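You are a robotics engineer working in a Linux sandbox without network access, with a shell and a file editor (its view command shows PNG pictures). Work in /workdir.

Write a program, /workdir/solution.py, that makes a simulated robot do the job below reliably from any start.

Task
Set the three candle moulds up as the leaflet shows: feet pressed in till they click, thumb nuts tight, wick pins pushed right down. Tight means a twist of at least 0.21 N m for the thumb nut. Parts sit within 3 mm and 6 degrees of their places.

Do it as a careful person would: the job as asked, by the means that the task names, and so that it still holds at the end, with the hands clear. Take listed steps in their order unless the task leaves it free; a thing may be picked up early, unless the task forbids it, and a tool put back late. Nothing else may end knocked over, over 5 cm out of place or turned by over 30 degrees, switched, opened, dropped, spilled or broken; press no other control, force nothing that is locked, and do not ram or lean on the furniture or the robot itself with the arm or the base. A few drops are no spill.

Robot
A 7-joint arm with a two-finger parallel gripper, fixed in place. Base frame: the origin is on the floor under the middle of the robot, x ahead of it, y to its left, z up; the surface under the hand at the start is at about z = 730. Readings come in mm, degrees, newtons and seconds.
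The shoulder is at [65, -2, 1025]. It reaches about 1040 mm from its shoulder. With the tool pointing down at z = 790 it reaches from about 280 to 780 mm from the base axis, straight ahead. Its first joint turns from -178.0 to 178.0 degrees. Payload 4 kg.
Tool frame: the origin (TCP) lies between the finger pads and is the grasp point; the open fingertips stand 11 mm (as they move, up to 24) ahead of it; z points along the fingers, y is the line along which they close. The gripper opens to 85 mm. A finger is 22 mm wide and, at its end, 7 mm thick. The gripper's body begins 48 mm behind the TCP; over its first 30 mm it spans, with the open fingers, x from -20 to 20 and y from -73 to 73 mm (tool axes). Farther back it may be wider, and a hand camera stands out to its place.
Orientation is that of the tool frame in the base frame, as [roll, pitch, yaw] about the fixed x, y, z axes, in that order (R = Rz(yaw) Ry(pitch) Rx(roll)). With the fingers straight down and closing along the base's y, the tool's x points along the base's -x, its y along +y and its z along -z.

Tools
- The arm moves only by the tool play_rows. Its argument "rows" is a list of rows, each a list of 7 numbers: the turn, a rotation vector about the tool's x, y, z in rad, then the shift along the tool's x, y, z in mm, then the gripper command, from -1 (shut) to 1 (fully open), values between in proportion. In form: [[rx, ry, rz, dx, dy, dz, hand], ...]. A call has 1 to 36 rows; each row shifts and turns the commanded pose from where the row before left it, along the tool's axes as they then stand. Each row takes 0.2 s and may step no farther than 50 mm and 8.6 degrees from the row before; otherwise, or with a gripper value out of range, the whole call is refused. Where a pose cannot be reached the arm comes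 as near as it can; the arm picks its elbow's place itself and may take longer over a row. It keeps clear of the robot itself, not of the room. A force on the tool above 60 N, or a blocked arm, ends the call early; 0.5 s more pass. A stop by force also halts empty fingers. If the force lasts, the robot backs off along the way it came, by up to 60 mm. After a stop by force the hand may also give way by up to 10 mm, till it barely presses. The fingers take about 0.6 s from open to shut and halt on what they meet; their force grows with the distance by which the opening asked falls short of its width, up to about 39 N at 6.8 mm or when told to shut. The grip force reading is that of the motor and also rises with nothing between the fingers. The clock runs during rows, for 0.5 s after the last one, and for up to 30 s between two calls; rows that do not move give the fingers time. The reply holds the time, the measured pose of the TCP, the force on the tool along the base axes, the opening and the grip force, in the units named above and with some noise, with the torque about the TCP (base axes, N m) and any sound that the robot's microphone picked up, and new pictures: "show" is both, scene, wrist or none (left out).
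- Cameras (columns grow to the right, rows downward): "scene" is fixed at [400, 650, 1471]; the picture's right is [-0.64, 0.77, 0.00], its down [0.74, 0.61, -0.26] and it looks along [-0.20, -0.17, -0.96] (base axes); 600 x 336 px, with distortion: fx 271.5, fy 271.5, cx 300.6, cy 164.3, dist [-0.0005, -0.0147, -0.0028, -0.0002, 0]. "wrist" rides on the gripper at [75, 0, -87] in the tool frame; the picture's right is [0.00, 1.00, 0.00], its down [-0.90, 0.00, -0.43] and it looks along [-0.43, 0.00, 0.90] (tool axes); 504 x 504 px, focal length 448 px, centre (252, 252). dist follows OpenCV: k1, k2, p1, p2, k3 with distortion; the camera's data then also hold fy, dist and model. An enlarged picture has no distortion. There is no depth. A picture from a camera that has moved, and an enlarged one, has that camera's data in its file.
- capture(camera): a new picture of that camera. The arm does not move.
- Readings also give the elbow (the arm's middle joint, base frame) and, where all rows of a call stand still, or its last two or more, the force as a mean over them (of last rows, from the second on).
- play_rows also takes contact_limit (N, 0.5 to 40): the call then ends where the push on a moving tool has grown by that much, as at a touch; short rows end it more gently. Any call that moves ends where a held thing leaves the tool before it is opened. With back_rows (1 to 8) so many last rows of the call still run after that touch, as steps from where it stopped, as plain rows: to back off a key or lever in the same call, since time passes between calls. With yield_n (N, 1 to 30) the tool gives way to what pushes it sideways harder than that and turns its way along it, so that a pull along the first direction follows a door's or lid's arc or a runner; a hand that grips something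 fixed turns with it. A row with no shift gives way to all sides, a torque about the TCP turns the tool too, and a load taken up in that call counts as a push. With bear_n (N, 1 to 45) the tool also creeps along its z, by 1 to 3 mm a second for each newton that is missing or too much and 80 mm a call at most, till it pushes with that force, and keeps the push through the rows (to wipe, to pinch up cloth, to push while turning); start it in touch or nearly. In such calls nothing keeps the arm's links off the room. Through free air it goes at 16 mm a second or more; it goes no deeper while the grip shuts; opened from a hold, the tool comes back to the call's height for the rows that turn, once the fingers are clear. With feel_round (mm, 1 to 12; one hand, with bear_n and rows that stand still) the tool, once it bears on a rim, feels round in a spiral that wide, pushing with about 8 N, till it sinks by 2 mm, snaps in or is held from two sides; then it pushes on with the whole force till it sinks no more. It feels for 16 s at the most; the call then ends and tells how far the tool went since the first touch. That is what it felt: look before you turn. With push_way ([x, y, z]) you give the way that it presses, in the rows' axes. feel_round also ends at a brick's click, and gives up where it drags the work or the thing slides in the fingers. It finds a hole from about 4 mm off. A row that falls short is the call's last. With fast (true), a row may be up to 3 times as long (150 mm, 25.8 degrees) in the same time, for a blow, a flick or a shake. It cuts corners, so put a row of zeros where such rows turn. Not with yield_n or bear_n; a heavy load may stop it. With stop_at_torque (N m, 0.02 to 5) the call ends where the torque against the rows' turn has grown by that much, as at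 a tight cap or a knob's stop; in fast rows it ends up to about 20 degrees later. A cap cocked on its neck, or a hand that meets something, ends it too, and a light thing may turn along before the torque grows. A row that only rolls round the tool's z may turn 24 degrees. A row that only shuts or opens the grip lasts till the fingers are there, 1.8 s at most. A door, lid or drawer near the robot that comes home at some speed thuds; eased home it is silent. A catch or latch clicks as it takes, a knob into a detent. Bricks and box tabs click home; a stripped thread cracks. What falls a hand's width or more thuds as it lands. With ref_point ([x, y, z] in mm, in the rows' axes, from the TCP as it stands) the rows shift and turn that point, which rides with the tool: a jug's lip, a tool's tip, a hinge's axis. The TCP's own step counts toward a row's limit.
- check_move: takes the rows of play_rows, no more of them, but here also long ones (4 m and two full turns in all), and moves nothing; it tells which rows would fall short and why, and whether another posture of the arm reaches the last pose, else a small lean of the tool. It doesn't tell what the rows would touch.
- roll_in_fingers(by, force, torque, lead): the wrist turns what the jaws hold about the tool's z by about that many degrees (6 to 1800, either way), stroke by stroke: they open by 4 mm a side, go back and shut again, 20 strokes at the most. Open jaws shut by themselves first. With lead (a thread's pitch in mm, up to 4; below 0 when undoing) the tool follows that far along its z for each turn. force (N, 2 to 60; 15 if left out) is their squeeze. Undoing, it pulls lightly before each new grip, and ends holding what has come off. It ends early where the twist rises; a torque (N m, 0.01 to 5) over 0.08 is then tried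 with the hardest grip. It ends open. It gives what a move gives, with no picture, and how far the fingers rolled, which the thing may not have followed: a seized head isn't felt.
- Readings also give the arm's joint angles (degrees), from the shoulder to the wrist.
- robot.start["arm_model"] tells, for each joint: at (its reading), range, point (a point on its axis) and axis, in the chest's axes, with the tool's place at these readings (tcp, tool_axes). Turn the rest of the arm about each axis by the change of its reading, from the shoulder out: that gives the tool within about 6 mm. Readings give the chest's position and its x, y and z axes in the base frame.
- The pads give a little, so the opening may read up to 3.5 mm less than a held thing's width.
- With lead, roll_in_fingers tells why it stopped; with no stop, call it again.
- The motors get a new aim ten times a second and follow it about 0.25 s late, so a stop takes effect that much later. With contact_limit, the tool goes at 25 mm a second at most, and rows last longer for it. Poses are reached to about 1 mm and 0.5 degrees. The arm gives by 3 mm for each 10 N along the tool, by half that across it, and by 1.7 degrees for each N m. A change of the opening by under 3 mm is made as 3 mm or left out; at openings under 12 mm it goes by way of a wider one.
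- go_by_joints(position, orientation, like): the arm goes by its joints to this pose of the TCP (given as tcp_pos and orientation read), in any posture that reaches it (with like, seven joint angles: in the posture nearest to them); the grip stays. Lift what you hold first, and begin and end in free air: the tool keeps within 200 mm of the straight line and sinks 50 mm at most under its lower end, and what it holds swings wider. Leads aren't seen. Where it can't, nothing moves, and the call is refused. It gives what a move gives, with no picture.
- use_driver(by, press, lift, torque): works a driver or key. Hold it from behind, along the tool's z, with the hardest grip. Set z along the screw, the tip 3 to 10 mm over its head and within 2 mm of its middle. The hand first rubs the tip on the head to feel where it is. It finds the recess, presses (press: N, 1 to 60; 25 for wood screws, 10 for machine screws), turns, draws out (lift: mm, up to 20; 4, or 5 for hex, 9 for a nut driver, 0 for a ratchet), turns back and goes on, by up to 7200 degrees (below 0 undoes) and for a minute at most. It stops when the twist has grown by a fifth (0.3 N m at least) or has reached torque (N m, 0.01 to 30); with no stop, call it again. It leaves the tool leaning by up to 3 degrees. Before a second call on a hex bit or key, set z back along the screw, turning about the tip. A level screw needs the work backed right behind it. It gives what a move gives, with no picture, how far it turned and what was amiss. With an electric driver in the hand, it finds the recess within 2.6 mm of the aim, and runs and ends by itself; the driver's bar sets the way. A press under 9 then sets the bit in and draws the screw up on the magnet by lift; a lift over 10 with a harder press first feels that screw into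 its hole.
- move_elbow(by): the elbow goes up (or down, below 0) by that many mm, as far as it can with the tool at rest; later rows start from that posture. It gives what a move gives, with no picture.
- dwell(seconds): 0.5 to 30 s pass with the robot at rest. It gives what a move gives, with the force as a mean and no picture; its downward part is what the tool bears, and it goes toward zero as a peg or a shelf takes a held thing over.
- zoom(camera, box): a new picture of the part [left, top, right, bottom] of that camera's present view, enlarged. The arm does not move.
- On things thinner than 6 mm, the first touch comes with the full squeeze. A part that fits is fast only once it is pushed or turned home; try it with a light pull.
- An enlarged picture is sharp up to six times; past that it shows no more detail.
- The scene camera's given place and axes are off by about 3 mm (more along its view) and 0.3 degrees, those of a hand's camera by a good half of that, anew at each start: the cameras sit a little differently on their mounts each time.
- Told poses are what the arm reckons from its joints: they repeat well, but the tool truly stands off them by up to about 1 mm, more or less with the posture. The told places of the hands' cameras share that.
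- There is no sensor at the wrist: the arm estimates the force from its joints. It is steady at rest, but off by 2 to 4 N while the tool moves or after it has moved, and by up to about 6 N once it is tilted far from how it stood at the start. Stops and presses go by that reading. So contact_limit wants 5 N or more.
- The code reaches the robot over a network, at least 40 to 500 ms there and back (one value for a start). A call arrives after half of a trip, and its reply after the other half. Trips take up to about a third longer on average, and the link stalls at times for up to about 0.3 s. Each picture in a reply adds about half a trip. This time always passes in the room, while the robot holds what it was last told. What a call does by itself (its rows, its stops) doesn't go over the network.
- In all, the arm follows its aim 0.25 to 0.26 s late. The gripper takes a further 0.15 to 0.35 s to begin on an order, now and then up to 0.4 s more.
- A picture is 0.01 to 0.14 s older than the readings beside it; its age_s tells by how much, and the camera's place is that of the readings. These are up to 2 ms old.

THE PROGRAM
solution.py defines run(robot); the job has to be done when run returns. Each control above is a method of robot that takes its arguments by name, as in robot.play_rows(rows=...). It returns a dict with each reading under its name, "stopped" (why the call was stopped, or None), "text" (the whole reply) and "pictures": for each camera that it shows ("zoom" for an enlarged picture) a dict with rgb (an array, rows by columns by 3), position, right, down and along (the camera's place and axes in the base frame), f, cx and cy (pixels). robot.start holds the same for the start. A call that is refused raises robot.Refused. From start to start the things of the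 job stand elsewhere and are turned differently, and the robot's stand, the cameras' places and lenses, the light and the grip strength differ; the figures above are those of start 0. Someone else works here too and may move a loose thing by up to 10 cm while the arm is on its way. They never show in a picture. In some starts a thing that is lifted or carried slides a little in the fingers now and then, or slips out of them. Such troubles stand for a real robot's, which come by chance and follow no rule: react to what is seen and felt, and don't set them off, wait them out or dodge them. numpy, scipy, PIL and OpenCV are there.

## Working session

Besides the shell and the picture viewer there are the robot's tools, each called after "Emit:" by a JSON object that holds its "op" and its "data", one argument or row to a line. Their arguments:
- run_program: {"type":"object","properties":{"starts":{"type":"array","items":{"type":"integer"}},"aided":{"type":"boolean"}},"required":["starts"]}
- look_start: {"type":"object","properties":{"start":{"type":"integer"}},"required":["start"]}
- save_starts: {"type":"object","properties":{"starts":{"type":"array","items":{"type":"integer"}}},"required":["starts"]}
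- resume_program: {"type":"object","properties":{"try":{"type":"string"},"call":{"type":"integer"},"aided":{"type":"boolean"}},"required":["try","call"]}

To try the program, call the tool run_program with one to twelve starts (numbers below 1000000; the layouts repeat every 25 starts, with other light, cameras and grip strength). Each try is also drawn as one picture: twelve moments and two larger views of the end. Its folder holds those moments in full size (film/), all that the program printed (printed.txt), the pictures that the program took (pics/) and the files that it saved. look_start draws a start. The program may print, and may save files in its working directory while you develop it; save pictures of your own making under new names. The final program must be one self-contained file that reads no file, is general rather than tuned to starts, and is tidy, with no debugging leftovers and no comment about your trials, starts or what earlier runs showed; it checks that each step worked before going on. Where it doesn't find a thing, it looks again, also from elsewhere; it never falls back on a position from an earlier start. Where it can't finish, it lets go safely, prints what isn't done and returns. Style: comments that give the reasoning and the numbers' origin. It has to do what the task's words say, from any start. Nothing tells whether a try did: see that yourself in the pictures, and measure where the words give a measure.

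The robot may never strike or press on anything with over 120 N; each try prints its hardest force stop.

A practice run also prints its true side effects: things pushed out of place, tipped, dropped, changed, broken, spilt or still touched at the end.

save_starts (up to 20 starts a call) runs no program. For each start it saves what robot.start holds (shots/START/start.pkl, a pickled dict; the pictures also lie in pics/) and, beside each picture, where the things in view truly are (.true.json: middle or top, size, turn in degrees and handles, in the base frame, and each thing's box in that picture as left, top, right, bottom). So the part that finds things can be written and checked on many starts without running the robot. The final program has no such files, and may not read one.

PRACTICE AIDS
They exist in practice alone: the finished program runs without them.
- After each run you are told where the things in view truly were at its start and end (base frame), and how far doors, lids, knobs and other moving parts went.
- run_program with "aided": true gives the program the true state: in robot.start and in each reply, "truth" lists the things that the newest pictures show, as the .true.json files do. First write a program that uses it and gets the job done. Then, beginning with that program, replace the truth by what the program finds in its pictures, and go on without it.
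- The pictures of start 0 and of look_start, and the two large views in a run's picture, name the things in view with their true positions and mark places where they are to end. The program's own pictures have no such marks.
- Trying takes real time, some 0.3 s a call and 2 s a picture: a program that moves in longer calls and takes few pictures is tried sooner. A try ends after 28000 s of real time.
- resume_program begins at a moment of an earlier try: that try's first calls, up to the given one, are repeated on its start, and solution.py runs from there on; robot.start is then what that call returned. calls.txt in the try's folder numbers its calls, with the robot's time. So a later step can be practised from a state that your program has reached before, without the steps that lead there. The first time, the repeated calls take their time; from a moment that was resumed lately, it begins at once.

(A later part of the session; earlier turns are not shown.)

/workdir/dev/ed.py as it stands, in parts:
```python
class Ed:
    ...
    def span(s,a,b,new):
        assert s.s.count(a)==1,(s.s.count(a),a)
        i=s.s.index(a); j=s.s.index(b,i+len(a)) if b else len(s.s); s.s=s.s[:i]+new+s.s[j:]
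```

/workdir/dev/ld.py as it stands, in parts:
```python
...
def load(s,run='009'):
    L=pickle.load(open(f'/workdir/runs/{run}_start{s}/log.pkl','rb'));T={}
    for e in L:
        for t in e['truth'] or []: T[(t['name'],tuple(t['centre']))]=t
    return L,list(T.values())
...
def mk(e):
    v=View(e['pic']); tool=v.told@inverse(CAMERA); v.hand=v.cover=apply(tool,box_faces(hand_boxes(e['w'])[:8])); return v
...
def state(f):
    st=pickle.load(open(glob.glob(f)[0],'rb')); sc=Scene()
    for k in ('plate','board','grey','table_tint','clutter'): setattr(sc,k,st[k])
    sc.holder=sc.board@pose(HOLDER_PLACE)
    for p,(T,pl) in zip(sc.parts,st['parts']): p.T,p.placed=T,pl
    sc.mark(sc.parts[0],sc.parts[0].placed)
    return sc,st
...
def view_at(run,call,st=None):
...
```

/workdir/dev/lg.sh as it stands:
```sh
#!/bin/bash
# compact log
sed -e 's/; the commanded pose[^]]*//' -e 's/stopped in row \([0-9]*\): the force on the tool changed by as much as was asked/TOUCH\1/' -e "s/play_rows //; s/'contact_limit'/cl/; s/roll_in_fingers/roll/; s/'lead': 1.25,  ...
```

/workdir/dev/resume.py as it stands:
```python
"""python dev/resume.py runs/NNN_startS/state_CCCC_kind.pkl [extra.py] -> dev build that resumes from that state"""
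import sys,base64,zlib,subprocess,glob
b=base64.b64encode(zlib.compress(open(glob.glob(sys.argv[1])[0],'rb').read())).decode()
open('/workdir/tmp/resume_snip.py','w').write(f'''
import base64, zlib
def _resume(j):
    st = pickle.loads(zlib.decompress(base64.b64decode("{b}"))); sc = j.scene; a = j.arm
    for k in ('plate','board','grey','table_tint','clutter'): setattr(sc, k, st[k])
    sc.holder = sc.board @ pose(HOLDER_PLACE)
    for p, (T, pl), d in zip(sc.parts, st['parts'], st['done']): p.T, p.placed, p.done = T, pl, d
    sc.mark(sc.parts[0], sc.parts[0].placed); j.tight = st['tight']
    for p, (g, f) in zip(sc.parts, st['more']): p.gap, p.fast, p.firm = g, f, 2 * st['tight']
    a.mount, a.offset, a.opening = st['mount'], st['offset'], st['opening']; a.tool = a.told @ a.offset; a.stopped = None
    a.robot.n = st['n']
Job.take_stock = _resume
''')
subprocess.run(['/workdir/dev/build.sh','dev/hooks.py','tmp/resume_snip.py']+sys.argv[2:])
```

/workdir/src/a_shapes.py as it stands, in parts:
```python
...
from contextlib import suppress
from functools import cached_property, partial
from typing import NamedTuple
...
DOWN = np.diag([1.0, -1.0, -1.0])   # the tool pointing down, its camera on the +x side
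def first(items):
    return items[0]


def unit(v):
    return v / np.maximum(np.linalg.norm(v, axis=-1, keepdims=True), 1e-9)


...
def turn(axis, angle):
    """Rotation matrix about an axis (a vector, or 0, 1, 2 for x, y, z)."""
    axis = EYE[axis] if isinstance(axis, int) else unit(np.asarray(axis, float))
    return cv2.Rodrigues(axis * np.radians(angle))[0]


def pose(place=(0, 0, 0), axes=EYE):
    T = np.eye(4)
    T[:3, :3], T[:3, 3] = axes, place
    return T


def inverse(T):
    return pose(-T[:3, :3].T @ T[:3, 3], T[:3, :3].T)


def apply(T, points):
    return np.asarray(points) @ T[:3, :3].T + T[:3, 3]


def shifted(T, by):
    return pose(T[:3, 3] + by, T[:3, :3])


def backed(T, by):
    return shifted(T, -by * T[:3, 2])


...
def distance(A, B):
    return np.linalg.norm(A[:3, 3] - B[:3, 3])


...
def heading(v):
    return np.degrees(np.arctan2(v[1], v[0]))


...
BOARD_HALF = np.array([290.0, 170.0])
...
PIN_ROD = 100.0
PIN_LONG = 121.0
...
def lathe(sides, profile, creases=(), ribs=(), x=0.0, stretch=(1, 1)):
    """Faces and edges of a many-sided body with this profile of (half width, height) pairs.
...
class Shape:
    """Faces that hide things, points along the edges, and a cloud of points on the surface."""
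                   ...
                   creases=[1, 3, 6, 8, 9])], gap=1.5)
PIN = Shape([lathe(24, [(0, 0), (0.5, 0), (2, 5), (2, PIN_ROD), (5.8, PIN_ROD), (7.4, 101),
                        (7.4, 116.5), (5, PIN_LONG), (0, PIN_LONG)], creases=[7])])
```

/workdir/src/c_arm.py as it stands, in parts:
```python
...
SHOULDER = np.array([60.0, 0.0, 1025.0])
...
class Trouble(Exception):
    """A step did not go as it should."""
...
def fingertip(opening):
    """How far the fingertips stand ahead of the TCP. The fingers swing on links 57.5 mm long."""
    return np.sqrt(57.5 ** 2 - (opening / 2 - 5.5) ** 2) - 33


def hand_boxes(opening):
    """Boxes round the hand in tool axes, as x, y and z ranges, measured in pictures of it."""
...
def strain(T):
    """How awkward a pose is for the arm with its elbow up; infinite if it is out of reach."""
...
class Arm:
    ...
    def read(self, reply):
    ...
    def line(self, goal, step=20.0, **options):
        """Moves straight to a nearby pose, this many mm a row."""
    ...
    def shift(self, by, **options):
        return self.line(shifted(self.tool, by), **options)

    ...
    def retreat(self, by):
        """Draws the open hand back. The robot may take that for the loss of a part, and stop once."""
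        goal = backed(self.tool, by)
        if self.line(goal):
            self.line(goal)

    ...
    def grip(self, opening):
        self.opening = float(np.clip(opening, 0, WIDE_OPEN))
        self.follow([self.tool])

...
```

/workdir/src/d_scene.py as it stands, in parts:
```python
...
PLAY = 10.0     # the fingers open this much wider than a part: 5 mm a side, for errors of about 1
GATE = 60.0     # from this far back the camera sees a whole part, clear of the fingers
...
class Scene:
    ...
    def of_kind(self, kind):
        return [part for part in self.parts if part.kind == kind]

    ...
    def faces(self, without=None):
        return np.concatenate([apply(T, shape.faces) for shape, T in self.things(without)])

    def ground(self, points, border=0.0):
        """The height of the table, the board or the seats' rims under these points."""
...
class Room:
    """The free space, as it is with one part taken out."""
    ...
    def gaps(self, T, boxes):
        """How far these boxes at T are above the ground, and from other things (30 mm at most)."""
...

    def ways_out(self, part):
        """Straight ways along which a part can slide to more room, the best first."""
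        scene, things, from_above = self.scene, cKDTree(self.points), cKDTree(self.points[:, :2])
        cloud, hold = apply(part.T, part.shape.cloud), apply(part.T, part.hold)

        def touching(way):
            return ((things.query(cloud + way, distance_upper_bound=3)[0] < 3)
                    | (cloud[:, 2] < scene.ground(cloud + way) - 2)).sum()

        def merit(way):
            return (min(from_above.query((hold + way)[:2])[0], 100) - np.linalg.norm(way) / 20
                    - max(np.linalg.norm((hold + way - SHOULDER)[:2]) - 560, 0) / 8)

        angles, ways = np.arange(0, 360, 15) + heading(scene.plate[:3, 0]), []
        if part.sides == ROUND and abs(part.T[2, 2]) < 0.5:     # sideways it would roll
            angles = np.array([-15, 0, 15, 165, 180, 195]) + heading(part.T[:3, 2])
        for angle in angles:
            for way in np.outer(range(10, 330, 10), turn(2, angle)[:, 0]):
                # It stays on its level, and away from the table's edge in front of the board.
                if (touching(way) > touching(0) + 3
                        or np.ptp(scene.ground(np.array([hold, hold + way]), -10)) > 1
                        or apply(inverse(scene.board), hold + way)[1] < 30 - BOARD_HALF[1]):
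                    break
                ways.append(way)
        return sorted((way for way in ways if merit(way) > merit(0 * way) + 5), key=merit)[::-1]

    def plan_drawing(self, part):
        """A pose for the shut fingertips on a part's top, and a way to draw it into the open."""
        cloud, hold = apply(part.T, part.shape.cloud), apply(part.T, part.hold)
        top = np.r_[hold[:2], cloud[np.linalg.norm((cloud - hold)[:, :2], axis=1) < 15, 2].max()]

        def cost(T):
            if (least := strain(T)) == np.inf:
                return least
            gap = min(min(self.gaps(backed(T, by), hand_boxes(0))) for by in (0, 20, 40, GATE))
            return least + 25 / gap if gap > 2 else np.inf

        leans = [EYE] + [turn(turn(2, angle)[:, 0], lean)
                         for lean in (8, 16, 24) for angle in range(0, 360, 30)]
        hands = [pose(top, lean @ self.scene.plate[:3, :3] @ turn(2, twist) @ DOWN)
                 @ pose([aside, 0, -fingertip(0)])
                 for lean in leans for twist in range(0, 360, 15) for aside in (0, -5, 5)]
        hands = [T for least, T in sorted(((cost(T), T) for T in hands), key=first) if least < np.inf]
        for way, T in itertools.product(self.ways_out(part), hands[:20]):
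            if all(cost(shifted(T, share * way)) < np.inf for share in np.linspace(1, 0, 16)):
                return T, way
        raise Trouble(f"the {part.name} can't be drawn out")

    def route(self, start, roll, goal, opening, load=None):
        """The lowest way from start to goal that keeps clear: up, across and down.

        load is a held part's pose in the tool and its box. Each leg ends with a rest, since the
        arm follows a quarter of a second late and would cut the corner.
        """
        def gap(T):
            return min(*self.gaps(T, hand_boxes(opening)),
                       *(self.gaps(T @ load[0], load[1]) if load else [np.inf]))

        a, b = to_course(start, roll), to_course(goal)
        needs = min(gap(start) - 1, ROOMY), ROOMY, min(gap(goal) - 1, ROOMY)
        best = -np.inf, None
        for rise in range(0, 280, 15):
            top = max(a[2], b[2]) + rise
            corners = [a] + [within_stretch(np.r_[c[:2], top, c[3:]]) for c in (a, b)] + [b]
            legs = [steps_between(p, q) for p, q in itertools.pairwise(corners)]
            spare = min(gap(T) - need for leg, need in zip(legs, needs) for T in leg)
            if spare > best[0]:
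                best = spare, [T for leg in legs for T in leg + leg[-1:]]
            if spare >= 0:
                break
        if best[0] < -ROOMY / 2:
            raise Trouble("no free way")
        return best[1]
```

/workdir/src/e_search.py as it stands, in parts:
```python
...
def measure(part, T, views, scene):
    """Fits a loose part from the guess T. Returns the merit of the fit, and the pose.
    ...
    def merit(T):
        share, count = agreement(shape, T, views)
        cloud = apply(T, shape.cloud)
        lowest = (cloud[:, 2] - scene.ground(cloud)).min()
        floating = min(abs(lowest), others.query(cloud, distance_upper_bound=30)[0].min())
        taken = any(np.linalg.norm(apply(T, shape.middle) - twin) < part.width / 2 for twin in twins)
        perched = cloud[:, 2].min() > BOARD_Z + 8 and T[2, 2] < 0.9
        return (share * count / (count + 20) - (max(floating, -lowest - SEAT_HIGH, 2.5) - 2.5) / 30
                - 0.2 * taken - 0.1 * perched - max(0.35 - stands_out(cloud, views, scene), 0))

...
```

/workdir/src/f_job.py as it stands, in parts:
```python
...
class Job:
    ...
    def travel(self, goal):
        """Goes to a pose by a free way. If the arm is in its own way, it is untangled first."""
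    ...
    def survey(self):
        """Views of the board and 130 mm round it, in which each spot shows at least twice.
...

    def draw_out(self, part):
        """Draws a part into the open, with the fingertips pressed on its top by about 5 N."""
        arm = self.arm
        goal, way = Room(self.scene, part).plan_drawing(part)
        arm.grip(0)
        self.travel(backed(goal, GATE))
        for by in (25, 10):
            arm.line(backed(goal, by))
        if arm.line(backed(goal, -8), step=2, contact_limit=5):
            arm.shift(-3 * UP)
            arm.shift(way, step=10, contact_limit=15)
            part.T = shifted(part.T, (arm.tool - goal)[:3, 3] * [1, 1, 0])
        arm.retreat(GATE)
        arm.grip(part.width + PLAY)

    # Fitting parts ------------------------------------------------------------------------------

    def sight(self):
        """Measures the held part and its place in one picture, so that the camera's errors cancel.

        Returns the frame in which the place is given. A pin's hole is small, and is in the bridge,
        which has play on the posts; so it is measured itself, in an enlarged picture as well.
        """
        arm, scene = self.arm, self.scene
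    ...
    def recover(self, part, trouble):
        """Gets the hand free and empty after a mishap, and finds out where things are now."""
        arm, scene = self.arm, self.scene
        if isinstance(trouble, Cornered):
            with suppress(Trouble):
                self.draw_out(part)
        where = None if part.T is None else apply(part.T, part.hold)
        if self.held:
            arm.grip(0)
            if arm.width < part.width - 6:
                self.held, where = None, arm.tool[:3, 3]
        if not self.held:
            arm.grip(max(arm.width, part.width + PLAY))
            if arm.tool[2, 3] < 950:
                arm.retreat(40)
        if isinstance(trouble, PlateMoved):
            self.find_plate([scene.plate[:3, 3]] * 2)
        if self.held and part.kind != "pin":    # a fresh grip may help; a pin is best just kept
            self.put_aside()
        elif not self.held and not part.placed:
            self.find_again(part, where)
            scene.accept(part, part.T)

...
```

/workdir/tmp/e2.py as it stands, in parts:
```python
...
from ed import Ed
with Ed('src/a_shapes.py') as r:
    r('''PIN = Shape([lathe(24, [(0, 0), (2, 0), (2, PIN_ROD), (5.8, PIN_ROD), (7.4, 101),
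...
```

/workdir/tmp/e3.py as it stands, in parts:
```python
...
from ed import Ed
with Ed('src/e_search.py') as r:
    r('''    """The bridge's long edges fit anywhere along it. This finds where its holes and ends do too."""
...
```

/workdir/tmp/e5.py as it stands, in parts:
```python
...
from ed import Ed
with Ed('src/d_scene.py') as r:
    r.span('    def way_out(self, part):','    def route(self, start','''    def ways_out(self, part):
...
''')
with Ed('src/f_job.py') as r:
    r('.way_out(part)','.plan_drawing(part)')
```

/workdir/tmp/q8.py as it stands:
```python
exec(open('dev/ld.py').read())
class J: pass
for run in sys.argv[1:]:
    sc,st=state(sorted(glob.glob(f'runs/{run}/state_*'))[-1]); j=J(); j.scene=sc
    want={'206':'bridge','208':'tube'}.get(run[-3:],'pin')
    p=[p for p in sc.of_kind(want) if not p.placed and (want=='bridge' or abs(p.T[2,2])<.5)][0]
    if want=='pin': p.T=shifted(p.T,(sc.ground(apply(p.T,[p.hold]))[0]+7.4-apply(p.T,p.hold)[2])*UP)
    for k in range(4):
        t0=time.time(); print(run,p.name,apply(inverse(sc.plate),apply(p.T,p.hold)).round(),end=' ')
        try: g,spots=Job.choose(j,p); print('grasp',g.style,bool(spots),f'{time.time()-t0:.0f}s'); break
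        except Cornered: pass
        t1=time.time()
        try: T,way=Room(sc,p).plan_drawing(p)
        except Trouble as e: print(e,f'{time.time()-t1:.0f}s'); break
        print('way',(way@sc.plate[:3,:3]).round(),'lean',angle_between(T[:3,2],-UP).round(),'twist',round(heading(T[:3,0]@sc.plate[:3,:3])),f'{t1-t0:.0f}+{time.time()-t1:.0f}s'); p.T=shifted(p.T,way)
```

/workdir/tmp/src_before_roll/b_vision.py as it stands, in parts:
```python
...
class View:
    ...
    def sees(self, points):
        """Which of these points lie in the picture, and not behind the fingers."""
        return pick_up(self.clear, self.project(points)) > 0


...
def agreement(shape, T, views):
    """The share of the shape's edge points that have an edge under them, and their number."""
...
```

View /workdir/tmp/a.png

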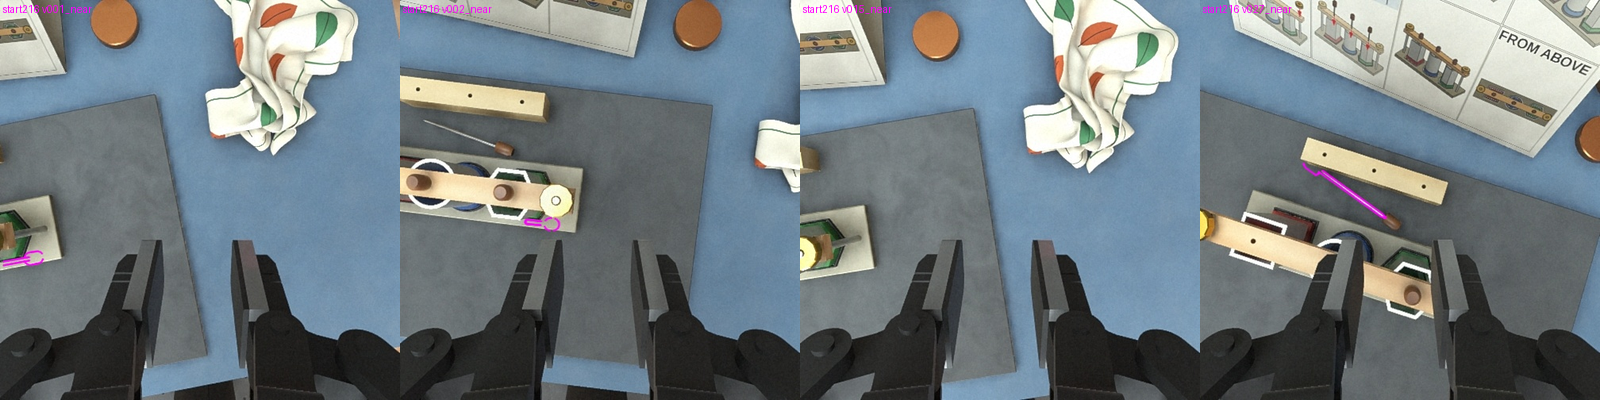

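```bash
cd /workdir && cat > tmp/e6.py <<'E'
import sys; sys.path.insert(0,'dev')
from ed import Ed
with Ed('src/d_scene.py') as r:
    r.span('    def ways_out(self, part):','    def route(self, start','''    def ways_out(self, part):
        """Straight ways along which a part can slide to more room, the best first."""
        scene, things, from_above = self.scene, cKDTree(self.points), cKDTree(self.points[:, :2])
        cloud, hold = apply(part.T, part.shape.cloud), apply(part.T, part.hold)

        def touching(way):
            return ((things.query(cloud + way, distance_upper_bound=3)[0] < 3)
                    | (cloud[:, 2] < scene.ground(cloud + way) - 2)).sum()

        def merit(way):
            return (min(from_above.query((hold + way)[:2])[0], 100) - np.linalg.norm(way) / 20
                    - max(np.linalg.norm((hold + way - SHOULDER)[:2]) - 560, 0) / 8)

        # Pushed any way but along its length, a lying part would roll or swing round.
        axis, ways = part.T[:3, 0 if part.kind == "bridge" else 2], []
        for angle in (0, -12, 12, 180) if abs(axis[2]) < 0.5 else range(0, 360, 30):
            for way in np.outer(range(10, 330, 10), turn(2, heading(axis) + angle)[:, 0]):
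                # It stays on its level, and away from the table's edge in front of the board.
                if (touching(way) > touching(0) + 3
                        or np.ptp(scene.ground(np.array([hold, hold + way]), -10)) > 1
                        or apply(inverse(scene.board), hold + way)[1] < 30 - BOARD_HALF[1]):
                    break
                ways.append(way)
        return sorted((way for way in ways if merit(way) > merit(0 * way) + 5), key=merit)[::-1]

    def plan_push(self, part):
        """Where to set the shut fingertips down behind a part, the gap to it, and its way out.

        For a pin they come down over its rod, and catch its head by the shoulder.
        """
        pin, cloud = part.kind == "pin", apply(part.T, part.shape.cloud)
        tip = apply(part.T, part.hold if pin else part.shape.middle)
        tip[2] = tip[2] + 3 if pin else cloud[:, 2].min() + 6
        body, boxes = Room(self.scene), hand_boxes(0)
        body.points = cloud[cloud[:, 2] > tip[2]]

        def cost(T):
            if (least := strain(T)) == np.inf:
                return least
            gap = min(min(self.gaps(backed(T, by), boxes)) for by in (0, 20, 40, GATE))
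            return least + 25 / gap if gap > 2 else np.inf

        @cache
        def hands(angle):
            found = []
            for twist, askew, aside, ahead in itertools.product(
                    range(0, 360, 90), (0, -20, 20), range(-24, 25, 8), (0, -8, 8, -16, 16)):
                R = (turn(2, angle) @ turn(0, aside) @ turn(1, ahead) @ turn(2, twist + askew) @ DOWN)
                T = backed(pose(tip, R), fingertip(0))
                while strain(T) < np.inf and body.gaps(T, boxes)[1] < PLAY / 2:
                    T = shifted(T, -4 * turn(2, angle)[:, 0])
                found.append((cost(T) + abs(askew) / 5 + abs(ahead) / 3, T))
            return [T for least, T in sorted(found, key=first)[:12] if least < np.inf]

        for way in self.ways_out(part):
            for T in hands(round(heading(way))):
                if all(cost(shifted(T, share * way)) < np.inf for share in np.linspace(1, 0, 16)):
                    return T, way
        raise Trouble(f"the {part.name} can't be pushed out")

''')
    r('"""Where to set the shut fingertips down behind a part, the gap to it, and its way out.','"""Where to set the shut fingertips down behind a part, and the way to push it out.')
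with Ed('src/a_shapes.py') as r:
    r('import cached_property, partial','import cache, cached_property, partial')
    r('''PIN = Shape([lathe(24, [(0, 0), (0.5, 0), (2, 5), (2, PIN_ROD), (5.8, PIN_ROD), (7.4, 101),
                        (7.4, 116.5), (5, PIN_LONG), (0, PIN_LONG)], creases=[7])])''',
'''PIN_HEAD = Shape([lathe(24, [(2, PIN_ROD), (5.8, PIN_ROD), (7.4, 101), (7.4, 116.5), (5, PIN_LONG),
                             (0, PIN_LONG)], creases=[4])])
PIN = Shape(PIN_HEAD.pieces + [lathe(24, [(0, 0), (0.5, 0), (2, 5), (2, PIN_ROD)])])''')
with Ed('src/f_job.py') as r:
    r.span('    def draw_out(self, part):','    # Fitting parts ---','''    def push_out(self, part):
        """Pushes a part that the fingers can't get round into the open."""
        arm = self.arm
        goal, way = Room(self.scene, part).plan_push(part)
        arm.grip(0)
        self.travel(backed(goal, GATE))
        for by in (35, 20, 10):
            arm.line(backed(goal, by))
        arm.line(backed(goal, -3), step=2, contact_limit=5)
        if distance(arm.tool, goal) < 5:
            arm.shift(way, step=10, contact_limit=10)
            part.T = shifted(part.T, (arm.tool - goal)[:3, 3] * [1, 1, 0])
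            arm.shift(-4 * unit(way))
        arm.retreat(GATE)

''')
    r('self.draw_out(part)','self.push_out(part)')
E
python tmp/e6.py; sed -i 's/plan_drawing/plan_push/' tmp/q8.py; python tmp/q8.py 047_start210 047_start216 047_start206 047_start208 & cat > tmp/q10.py <<'E'
exec(open('tmp/d3.py').read().split('for run in')[0])
for run in ['047_start220','047_start210','043_start140','035_start170','043_start213','047_start203']:
    sc,st=state(sorted(glob.glob(f'runs/{run}/state_*'))[0]); vs=survey(run,st); out=[]
    for p in sc.of_kind('pin'):
        for v in vs: v.cover=np.r_[v.hand,sc.faces(p)]
        m,T=measure(p,p.T,vs,sc); ws=[v for v in vs if v.sees(apply(T,[p.hold]))[0]]
        out.append(f'{m:.2f} all {agreement(PIN,T,ws)[0]:.2f} head %.2f %d'%agreement(PIN_HEAD,T,ws))
    print(run,out)
for run,calls in (('049_start216',(860,862)),('049_start216',(865,867)),('047_start216',(570,572)),('047_start237',(609,611)),('047_start237',(674,)),('047_start210',(495,497))):
    sc,st=state(sorted(glob.glob(f'runs/{run}/state_*'))[-1]); p=[p for p in sc.of_kind('pin') if not p.placed and abs(p.T[2,2])<.5][0]
    vs=[view_at(run,c-(655 if run[2]=='9' and 0 else 0),st) for c in calls] if run[2]!='9' else None
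    if vs is None:
        fs=sorted(glob.glob(f'runs/{run}/pics/*_wrist.json'),key=lambda f:int(f.split('/')[-1].split('_')[0]))[-(2 if calls[0]==860 else 4):][:2]; vs=[]
        for f in fs:
            j=json.load(open(f)); j['rgb']=np.array(Image.open(f[:-5]+'.png').convert('RGB')); v=mk(dict(pic=j,w=25)); v.camera=v.told@st['mount']; vs.append(v)
    for v in vs: v.cover=np.r_[v.hand,sc.faces(p)]
    m,T=measure(p,p.T,vs,sc); print(run,f'{m:.2f} all {agreement(PIN,T,vs)[0]:.2f} head %.2f %d'%agreement(PIN_HEAD,T,vs))
E
python tmp/q10.py; wait
```

```text
047_start220 ['0.76 all 0.83 head 0.78 111', '0.76 all 0.80 head 0.77 112', '0.65 all 0.92 head 0.92 48']
047_start210 ['0.73 all 0.83 head 0.79 112', '0.72 all 0.80 head 0.74 113', '0.54 all 0.69 head 0.69 55']
043_start140 ['0.76 all 0.85 head 0.84 112', '0.72 all 0.80 head 0.75 114', '0.63 all 0.83 head 0.81 48']
035_start170 ['0.73 all 0.82 head 0.77 109', '0.69 all 0.72 head 0.73 112', '0.60 all 0.81 head 0.81 48']
043_start213 ['0.77 all 0.87 head 0.84 114', '0.76 all 0.86 head 0.86 112', '0.68 all 0.75 head 0.75 114']
047_start203 ['0.81 all 0.87 head 0.87 112', '0.76 all 0.84 head 0.81 109', '0.71 all 0.94 head 0.94 48']
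049_start216 0.79 all 0.79 head 0.20 49
049_start216 0.79 all 0.75 head 0.05 59
047_start216 0.83 all 0.88 head 0.76 92
047_start237 0.89 all 0.94 head 0.78 100
047_start237 0.63 all 0.71 head 0.75 57
047_start210 0.83 all 0.88 head 0.68 94
047_start210 wick pin [-100.   83.    8.] the wick pin can't be pushed out 8s
047_start216 wick pin [41. 61.  8.] way [179.  17.   0.] lean 8.0 twist 95 23+10s
047_start216 wick pin [221.  78.   8.] grasp (0, np.float64(-45.0), 2, 6, 0) False 8s
047_start206 bridge [ -0. -68.   8.] way [210.  -2.   0.] lean 0.0 twist -90 8+9s
047_start206 bridge [210. -70.   8.] grasp (0, np.float64(0.0), 0, 0, 0) False 0s
047_start208 square tube [-137.   71.   24.] way [-60.   5.   0.] lean 0.0 twist 85 10+4s
047_start208 square tube [-197.   76.   24.] grasp (0, np.float64(105.0), 0, 0, 0) True 5s
```

```bash
cd /workdir && cat > tmp/e7.py <<'E'
import sys; sys.path.insert(0,'dev')
from ed import Ed
with Ed('src/d_scene.py') as r:
    r.span('''            found = []
            for twist, askew''','''            return [T for least''','''            frame, found = pose(tip, turn(2, angle)), []
            for twist, askew, roll, pitch, aside in itertools.product(
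                    range(0, 360, 90), (0, -25, 25), range(-24, 25, 8), range(-16, 17, 8), (0, -8, 8)):
                R = turn(0, roll) @ turn(1, pitch) @ turn(2, twist + askew) @ DOWN
                T = backed(frame @ pose([0, aside, 0], R), fingertip(0))
                while strain(T) < np.inf and body.gaps(T, boxes)[1] < PLAY / 2:
                    T = shifted(T, -4 * frame[:3, 0])
                found.append((cost(T) + abs(askew) / 6 + abs(pitch) / 3 + abs(aside) / 3, T))
''')
with Ed('src/e_search.py') as r:
    r('''        cloud = apply(T, shape.cloud)
        lowest =''','''        if part.kind == "pin":      # its rod alone fits end for end as well
            hits, shown = agreement(PIN_HEAD, T, views)
            share = min(share, hits * shown / (shown + 10) + 0.3)
        cloud = apply(T, shape.cloud)
        lowest =''')
E
python tmp/e7.py; python tmp/q8.py 047_start210 047_start216; python dev/resume.py runs/047_start216/state_0655_pin.pkl
```

```text
047_start210 wick pin [-100.   83.    8.] way [-19.   5.   0.] lean 11.0 twist 76 11+19s
047_start210 wick pin [-119.   88.    8.] grasp (0, np.float64(97.5), 2, 6, 0) True 9s
047_start216 wick pin [41. 61.  8.] way [179.  17.   0.] lean 8.0 twist 95 22+27s
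047_start216 wick pin [221.  78.   8.] grasp (0, np.float64(-45.0), 2, 6, 0) False 8s
```

Emit:
{"op": "resume_program", "data": {
  "try": "047_start216",
  "call": 655,
  "aided": true
}}

```text
start 216: the program crashed; ended at 2377 s after 445 calls; force stops 0; side effects: none; picture: runs/050_start216/film.png
truly, at the start (base frame, mm): square mould tube middle [703.0, -34.0, 777.0], turned -42.0 degrees; wick pin middle [654.0, 280.0, 799.0], turned -90.0 degrees; round mould tube middle [444.0, -61.0, 779.0], turned 44.0 degrees; wick pin middle [654.0, 221.0, 799.0], turned -90.0 degrees; six-sided mould tube middle [481.0, 25.0, 779.0], turned -17.0 degrees; wick pin middle [654.0, 159.0, 799.0], turned -90.0 degrees; wick bridge middle [448.0, 220.0, 746.0], turned -90.0 degrees; square mould foot middle [503.0, 448.0, 753.0], turned -110.0 degrees; round mould foot middle [665.0, 457.0, 753.0], turned 64.0 degrees; six-sided mould foot middle [374.0, 485.0, 753.0], turned 32.0 degrees; thumb nut middle [389.0, 360.0, 747.0], turned 94.0 degrees; thumb nut middle [342.0, 135.0, 742.0], turned -43.0 degrees; candle mould board middle [520.0, 220.0, 754.0], turned -90.0 degrees; mould base plate middle [550.0, 220.0, 809.0], turned -90.0 degrees
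truly, at the end (base frame, mm): square mould tube middle [551.0, 295.0, 808.0], turned -180.0 degrees; wick pin middle [581.0, 285.0, 810.0], turned 2.0 degrees; round mould tube middle [551.0, 220.0, 808.0], turned 86.0 degrees; wick pin middle [551.0, 220.0, 822.0], turned -90.0 degrees; six-sided mould tube middle [550.0, 145.0, 808.0], turned -30.0 degrees; wick pin middle [551.0, 144.0, 822.0], turned -69.0 degrees; wick bridge middle [551.0, 219.0, 855.0], turned -90.0 degrees; square mould foot middle [551.0, 295.0, 765.0], turned -90.0 degrees; round mould foot middle [550.0, 220.0, 765.0], turned 153.0 degrees; six-sided mould foot middle [550.0, 145.0, 765.0], turned 90.0 degrees; thumb nut middle [551.0, 344.0, 870.0], turned 175.0 degrees; thumb nut middle [550.0, 96.0, 870.0], turned -49.0 degrees; mould base plate middle [550.0, 220.0, 809.0], turned -90.0 degrees; candle mould board middle [520.0, 220.0, 754.0], turned -90.0 degrees; folded yellow t-shirt middle [731.0, 655.0, 761.0], turned -89.0 degrees; folded yellow t-shirt middle [730.0, 646.0, 740.0], turned -91.0 degrees
Trouble: there is no room to take the wick pin.
Trouble: the wick pin doesn't go in.
Trouble: the wick pin doesn't sit in its place.
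Trouble: there is no room to take the wick pin.
Trouble: the wick pin is not to be seen.
Trouble: there is no room to take the wick pin.
Traceback (most recent call last):
  File "solution.py", line 2003, in run
    job.work()
    ~~~~~~~~^^
  File "solution.py", line 1980, in work
    part.done = self.attend_to(part, partial(self.finish, part))
                ~~~~~~~~~~~~~~^^^^^^^^^^^^^^^^^^^^^^^^^^^^^^^^^^
  File "solution.py", line 2049, in new
    r = old(self, *a, **k)
  File "solution.py", line 1950, in attend_to
    step()
    ~~~~^^
  File "solution.py", line 1964, in finish
    self.find_again(part, None)
    ~~~~~~~~~~~~~~~^^^^^^^^^^^^
  File "solution.py", line 1575, in find_again
    self.find_parts([part], self.survey())
    ~~~~~~~~~~~~~~~^^^^^^^^^^^^^^^^^^^^^^^
  File "solution.py", line 1553, in find_parts
    unsure.append((part, [apply(T, part.hold) for _, T in fits]))
                          ~~~~~^^^^^^^^^^^^^^
  File "solution.py", line 60, in apply
    return np.asarray(points) @ T[:3, :3].T + T[:3, 3]
                                ~^^^^^^^^
TypeError: 'NoneType' object is not subscriptable
```

```bash
cd /workdir && dev/lg.sh 050_start216 170 | head -40
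```

```text
 655 0 == thumb nut [551.1 345.1 862.5] y52.7 t0.0 real 0s
 655 0 == wick pin [624.9 288.7 738.6] y-7.1 t85.3 real 0s
 655 0 !! TROUBLE Cornered(there is no room to take the wick pin) choose:1633 < take:1642 < install:1828 < finish:1965 < attend_to:1950
 670 1405 find wick pin 2 [(0.83, [623, 64, 743], 86)] 0s [v1, v2]
 670 1405 grasp (0.0, -37.5, 2.0, 6.0, 0.0) direct lean 49
 673 1422 gate wick pin 0.43 moved [ 0.1 -0. 0. ] tilt 87.5 v3
 677 1431 find wick pin 2 [(0.83, [623, 64, 742], 85)] 0s [v4, v5]
 677 1431 grasp (0.0, -37.5, 2.0, 6.0, 0.0) direct lean 47
 680 1447 gate wick pin 0.46 moved [ 0.2 -0.1 -0. ] tilt 84.9 v6
 686 1454 took 14.8
 690 1463 held [ 0.74 222. ] slid [ 8. 0.1 10.4] 3.1 [v7, v8]
 695 1465 held [ 0.75 222. ] slid [-0.4 -0. -0.6] 0.2 [v9, v10]
 699 1469 glide miss [-0.04 0.14 1.93] 0.39
 700 1472 * {cl: 6} [551.1, 278.4, 989.1] F [-1.6, 3.2, 0.5] w 14.8 [TOUCH11]
 701 1474 * {cl: 14} [551.6, 277.6, 988.8] F [-1.3, 2.2, 0.4] w 14.8 [TOUCH7]
 704 1475 held [ 0.67 223. ] slid [ 0. 0.1 -0. ] 1.1 [v11, v12]
 709 1478 held [ 0.71 222. ] slid [ 0.2 -0. 0.1] 0.1 [v13, v14]
 713 1481 glide miss [-1. -0.67 2.63] 0.18
 714 1484 * {cl: 6} [550.3, 277.0, 988.7] F [-2.0, 2.6, 0.5] w 14.8 [TOUCH12]
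 715 1486 * {cl: 14} [549.7, 278.4, 987.8] F [-3.1, 2.0, 0.2] w 14.8 [TOUCH8]
 718 1488 held [ 0.7 227. ] slid [ 5.2 -0.2 7.3] 1.1 [v15, v16]
 723 1490 held [ 0.68 227. ] slid [ 0.1 0.1 -0.1] 0.1 [v17, v18]
 727 1494 glide miss [ 0.45 -0.03 1.35] 0.29
 728 1498 * {cl: 6} [550.7, 278.4, 987.7] F [-3.2, 2.9, -0.6] w 14.8 [TOUCH17]
 729 1500 * {cl: 14} [551.5, 278.0, 987.2] F [-2.3, 2.6, 0.0] w 14.8 [TOUCH7]
 732 1502 held [ 0.67 231. ] slid [-0.1 0. -0.2] 1.8 [v19, v20]
 737 1504 held [ 0.71 231. ] slid [-0. 0.2 -0.1] 0.2 [v21, v22]
 741 1508 glide miss [-0.29 -0.23 1.91] 0.32
 742 1511 * {cl: 6} [549.5, 277.2, 987.1] F [-2.3, 2.5, -0.4] w 14.8 [TOUCH16]
 743 1514 * {cl: 14} [550.5, 279.6, 985.9] F [-3.4, 2.8, -1.0] w 14.8 [TOUCH7]
 744 1515 !! TROUBLE Trouble(the wick pin doesnt go in) put_in:1771 < install:1834 < finish:1965 < attend_to:1950
 748 1518 held [ 0.74 237. ] slid [2.6 0.4 3.6] 1.7 [v23, v24]
 753 1521 held [ 0.76 237. ] slid [-0.8 -0.1 -1.1] 0.5 [v25, v26]
 757 1524 glide miss [ 0.55 -0.87 1.74] 0.28
 758 1529 * {cl: 6} [556.7, 277.1, 985.7] F [-1.5, 1.6, 0.8] w 14.8 [TOUCH18]
 759 1531 * {cl: 14} [556.0, 277.4, 984.8] F [-1.3, 1.4, -0.3] w 14.8 [TOUCH8]
 762 1532 held [ 0.75 242. ] slid [2.4 0.1 2.9] 1.6 [v27, v28]
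 767 1535 held [ 0.75 242. ] slid [-0.3 0. -0.4] 0.2 [v29, v30]
 771 1538 glide miss [-0.01 0.32 1.99] 0.13
 772 1543 * {cl: 6} [557.1, 275.3, 984.3] F [-2.7, 1.7, 0.0] w 14.8 [TOUCH21]
```

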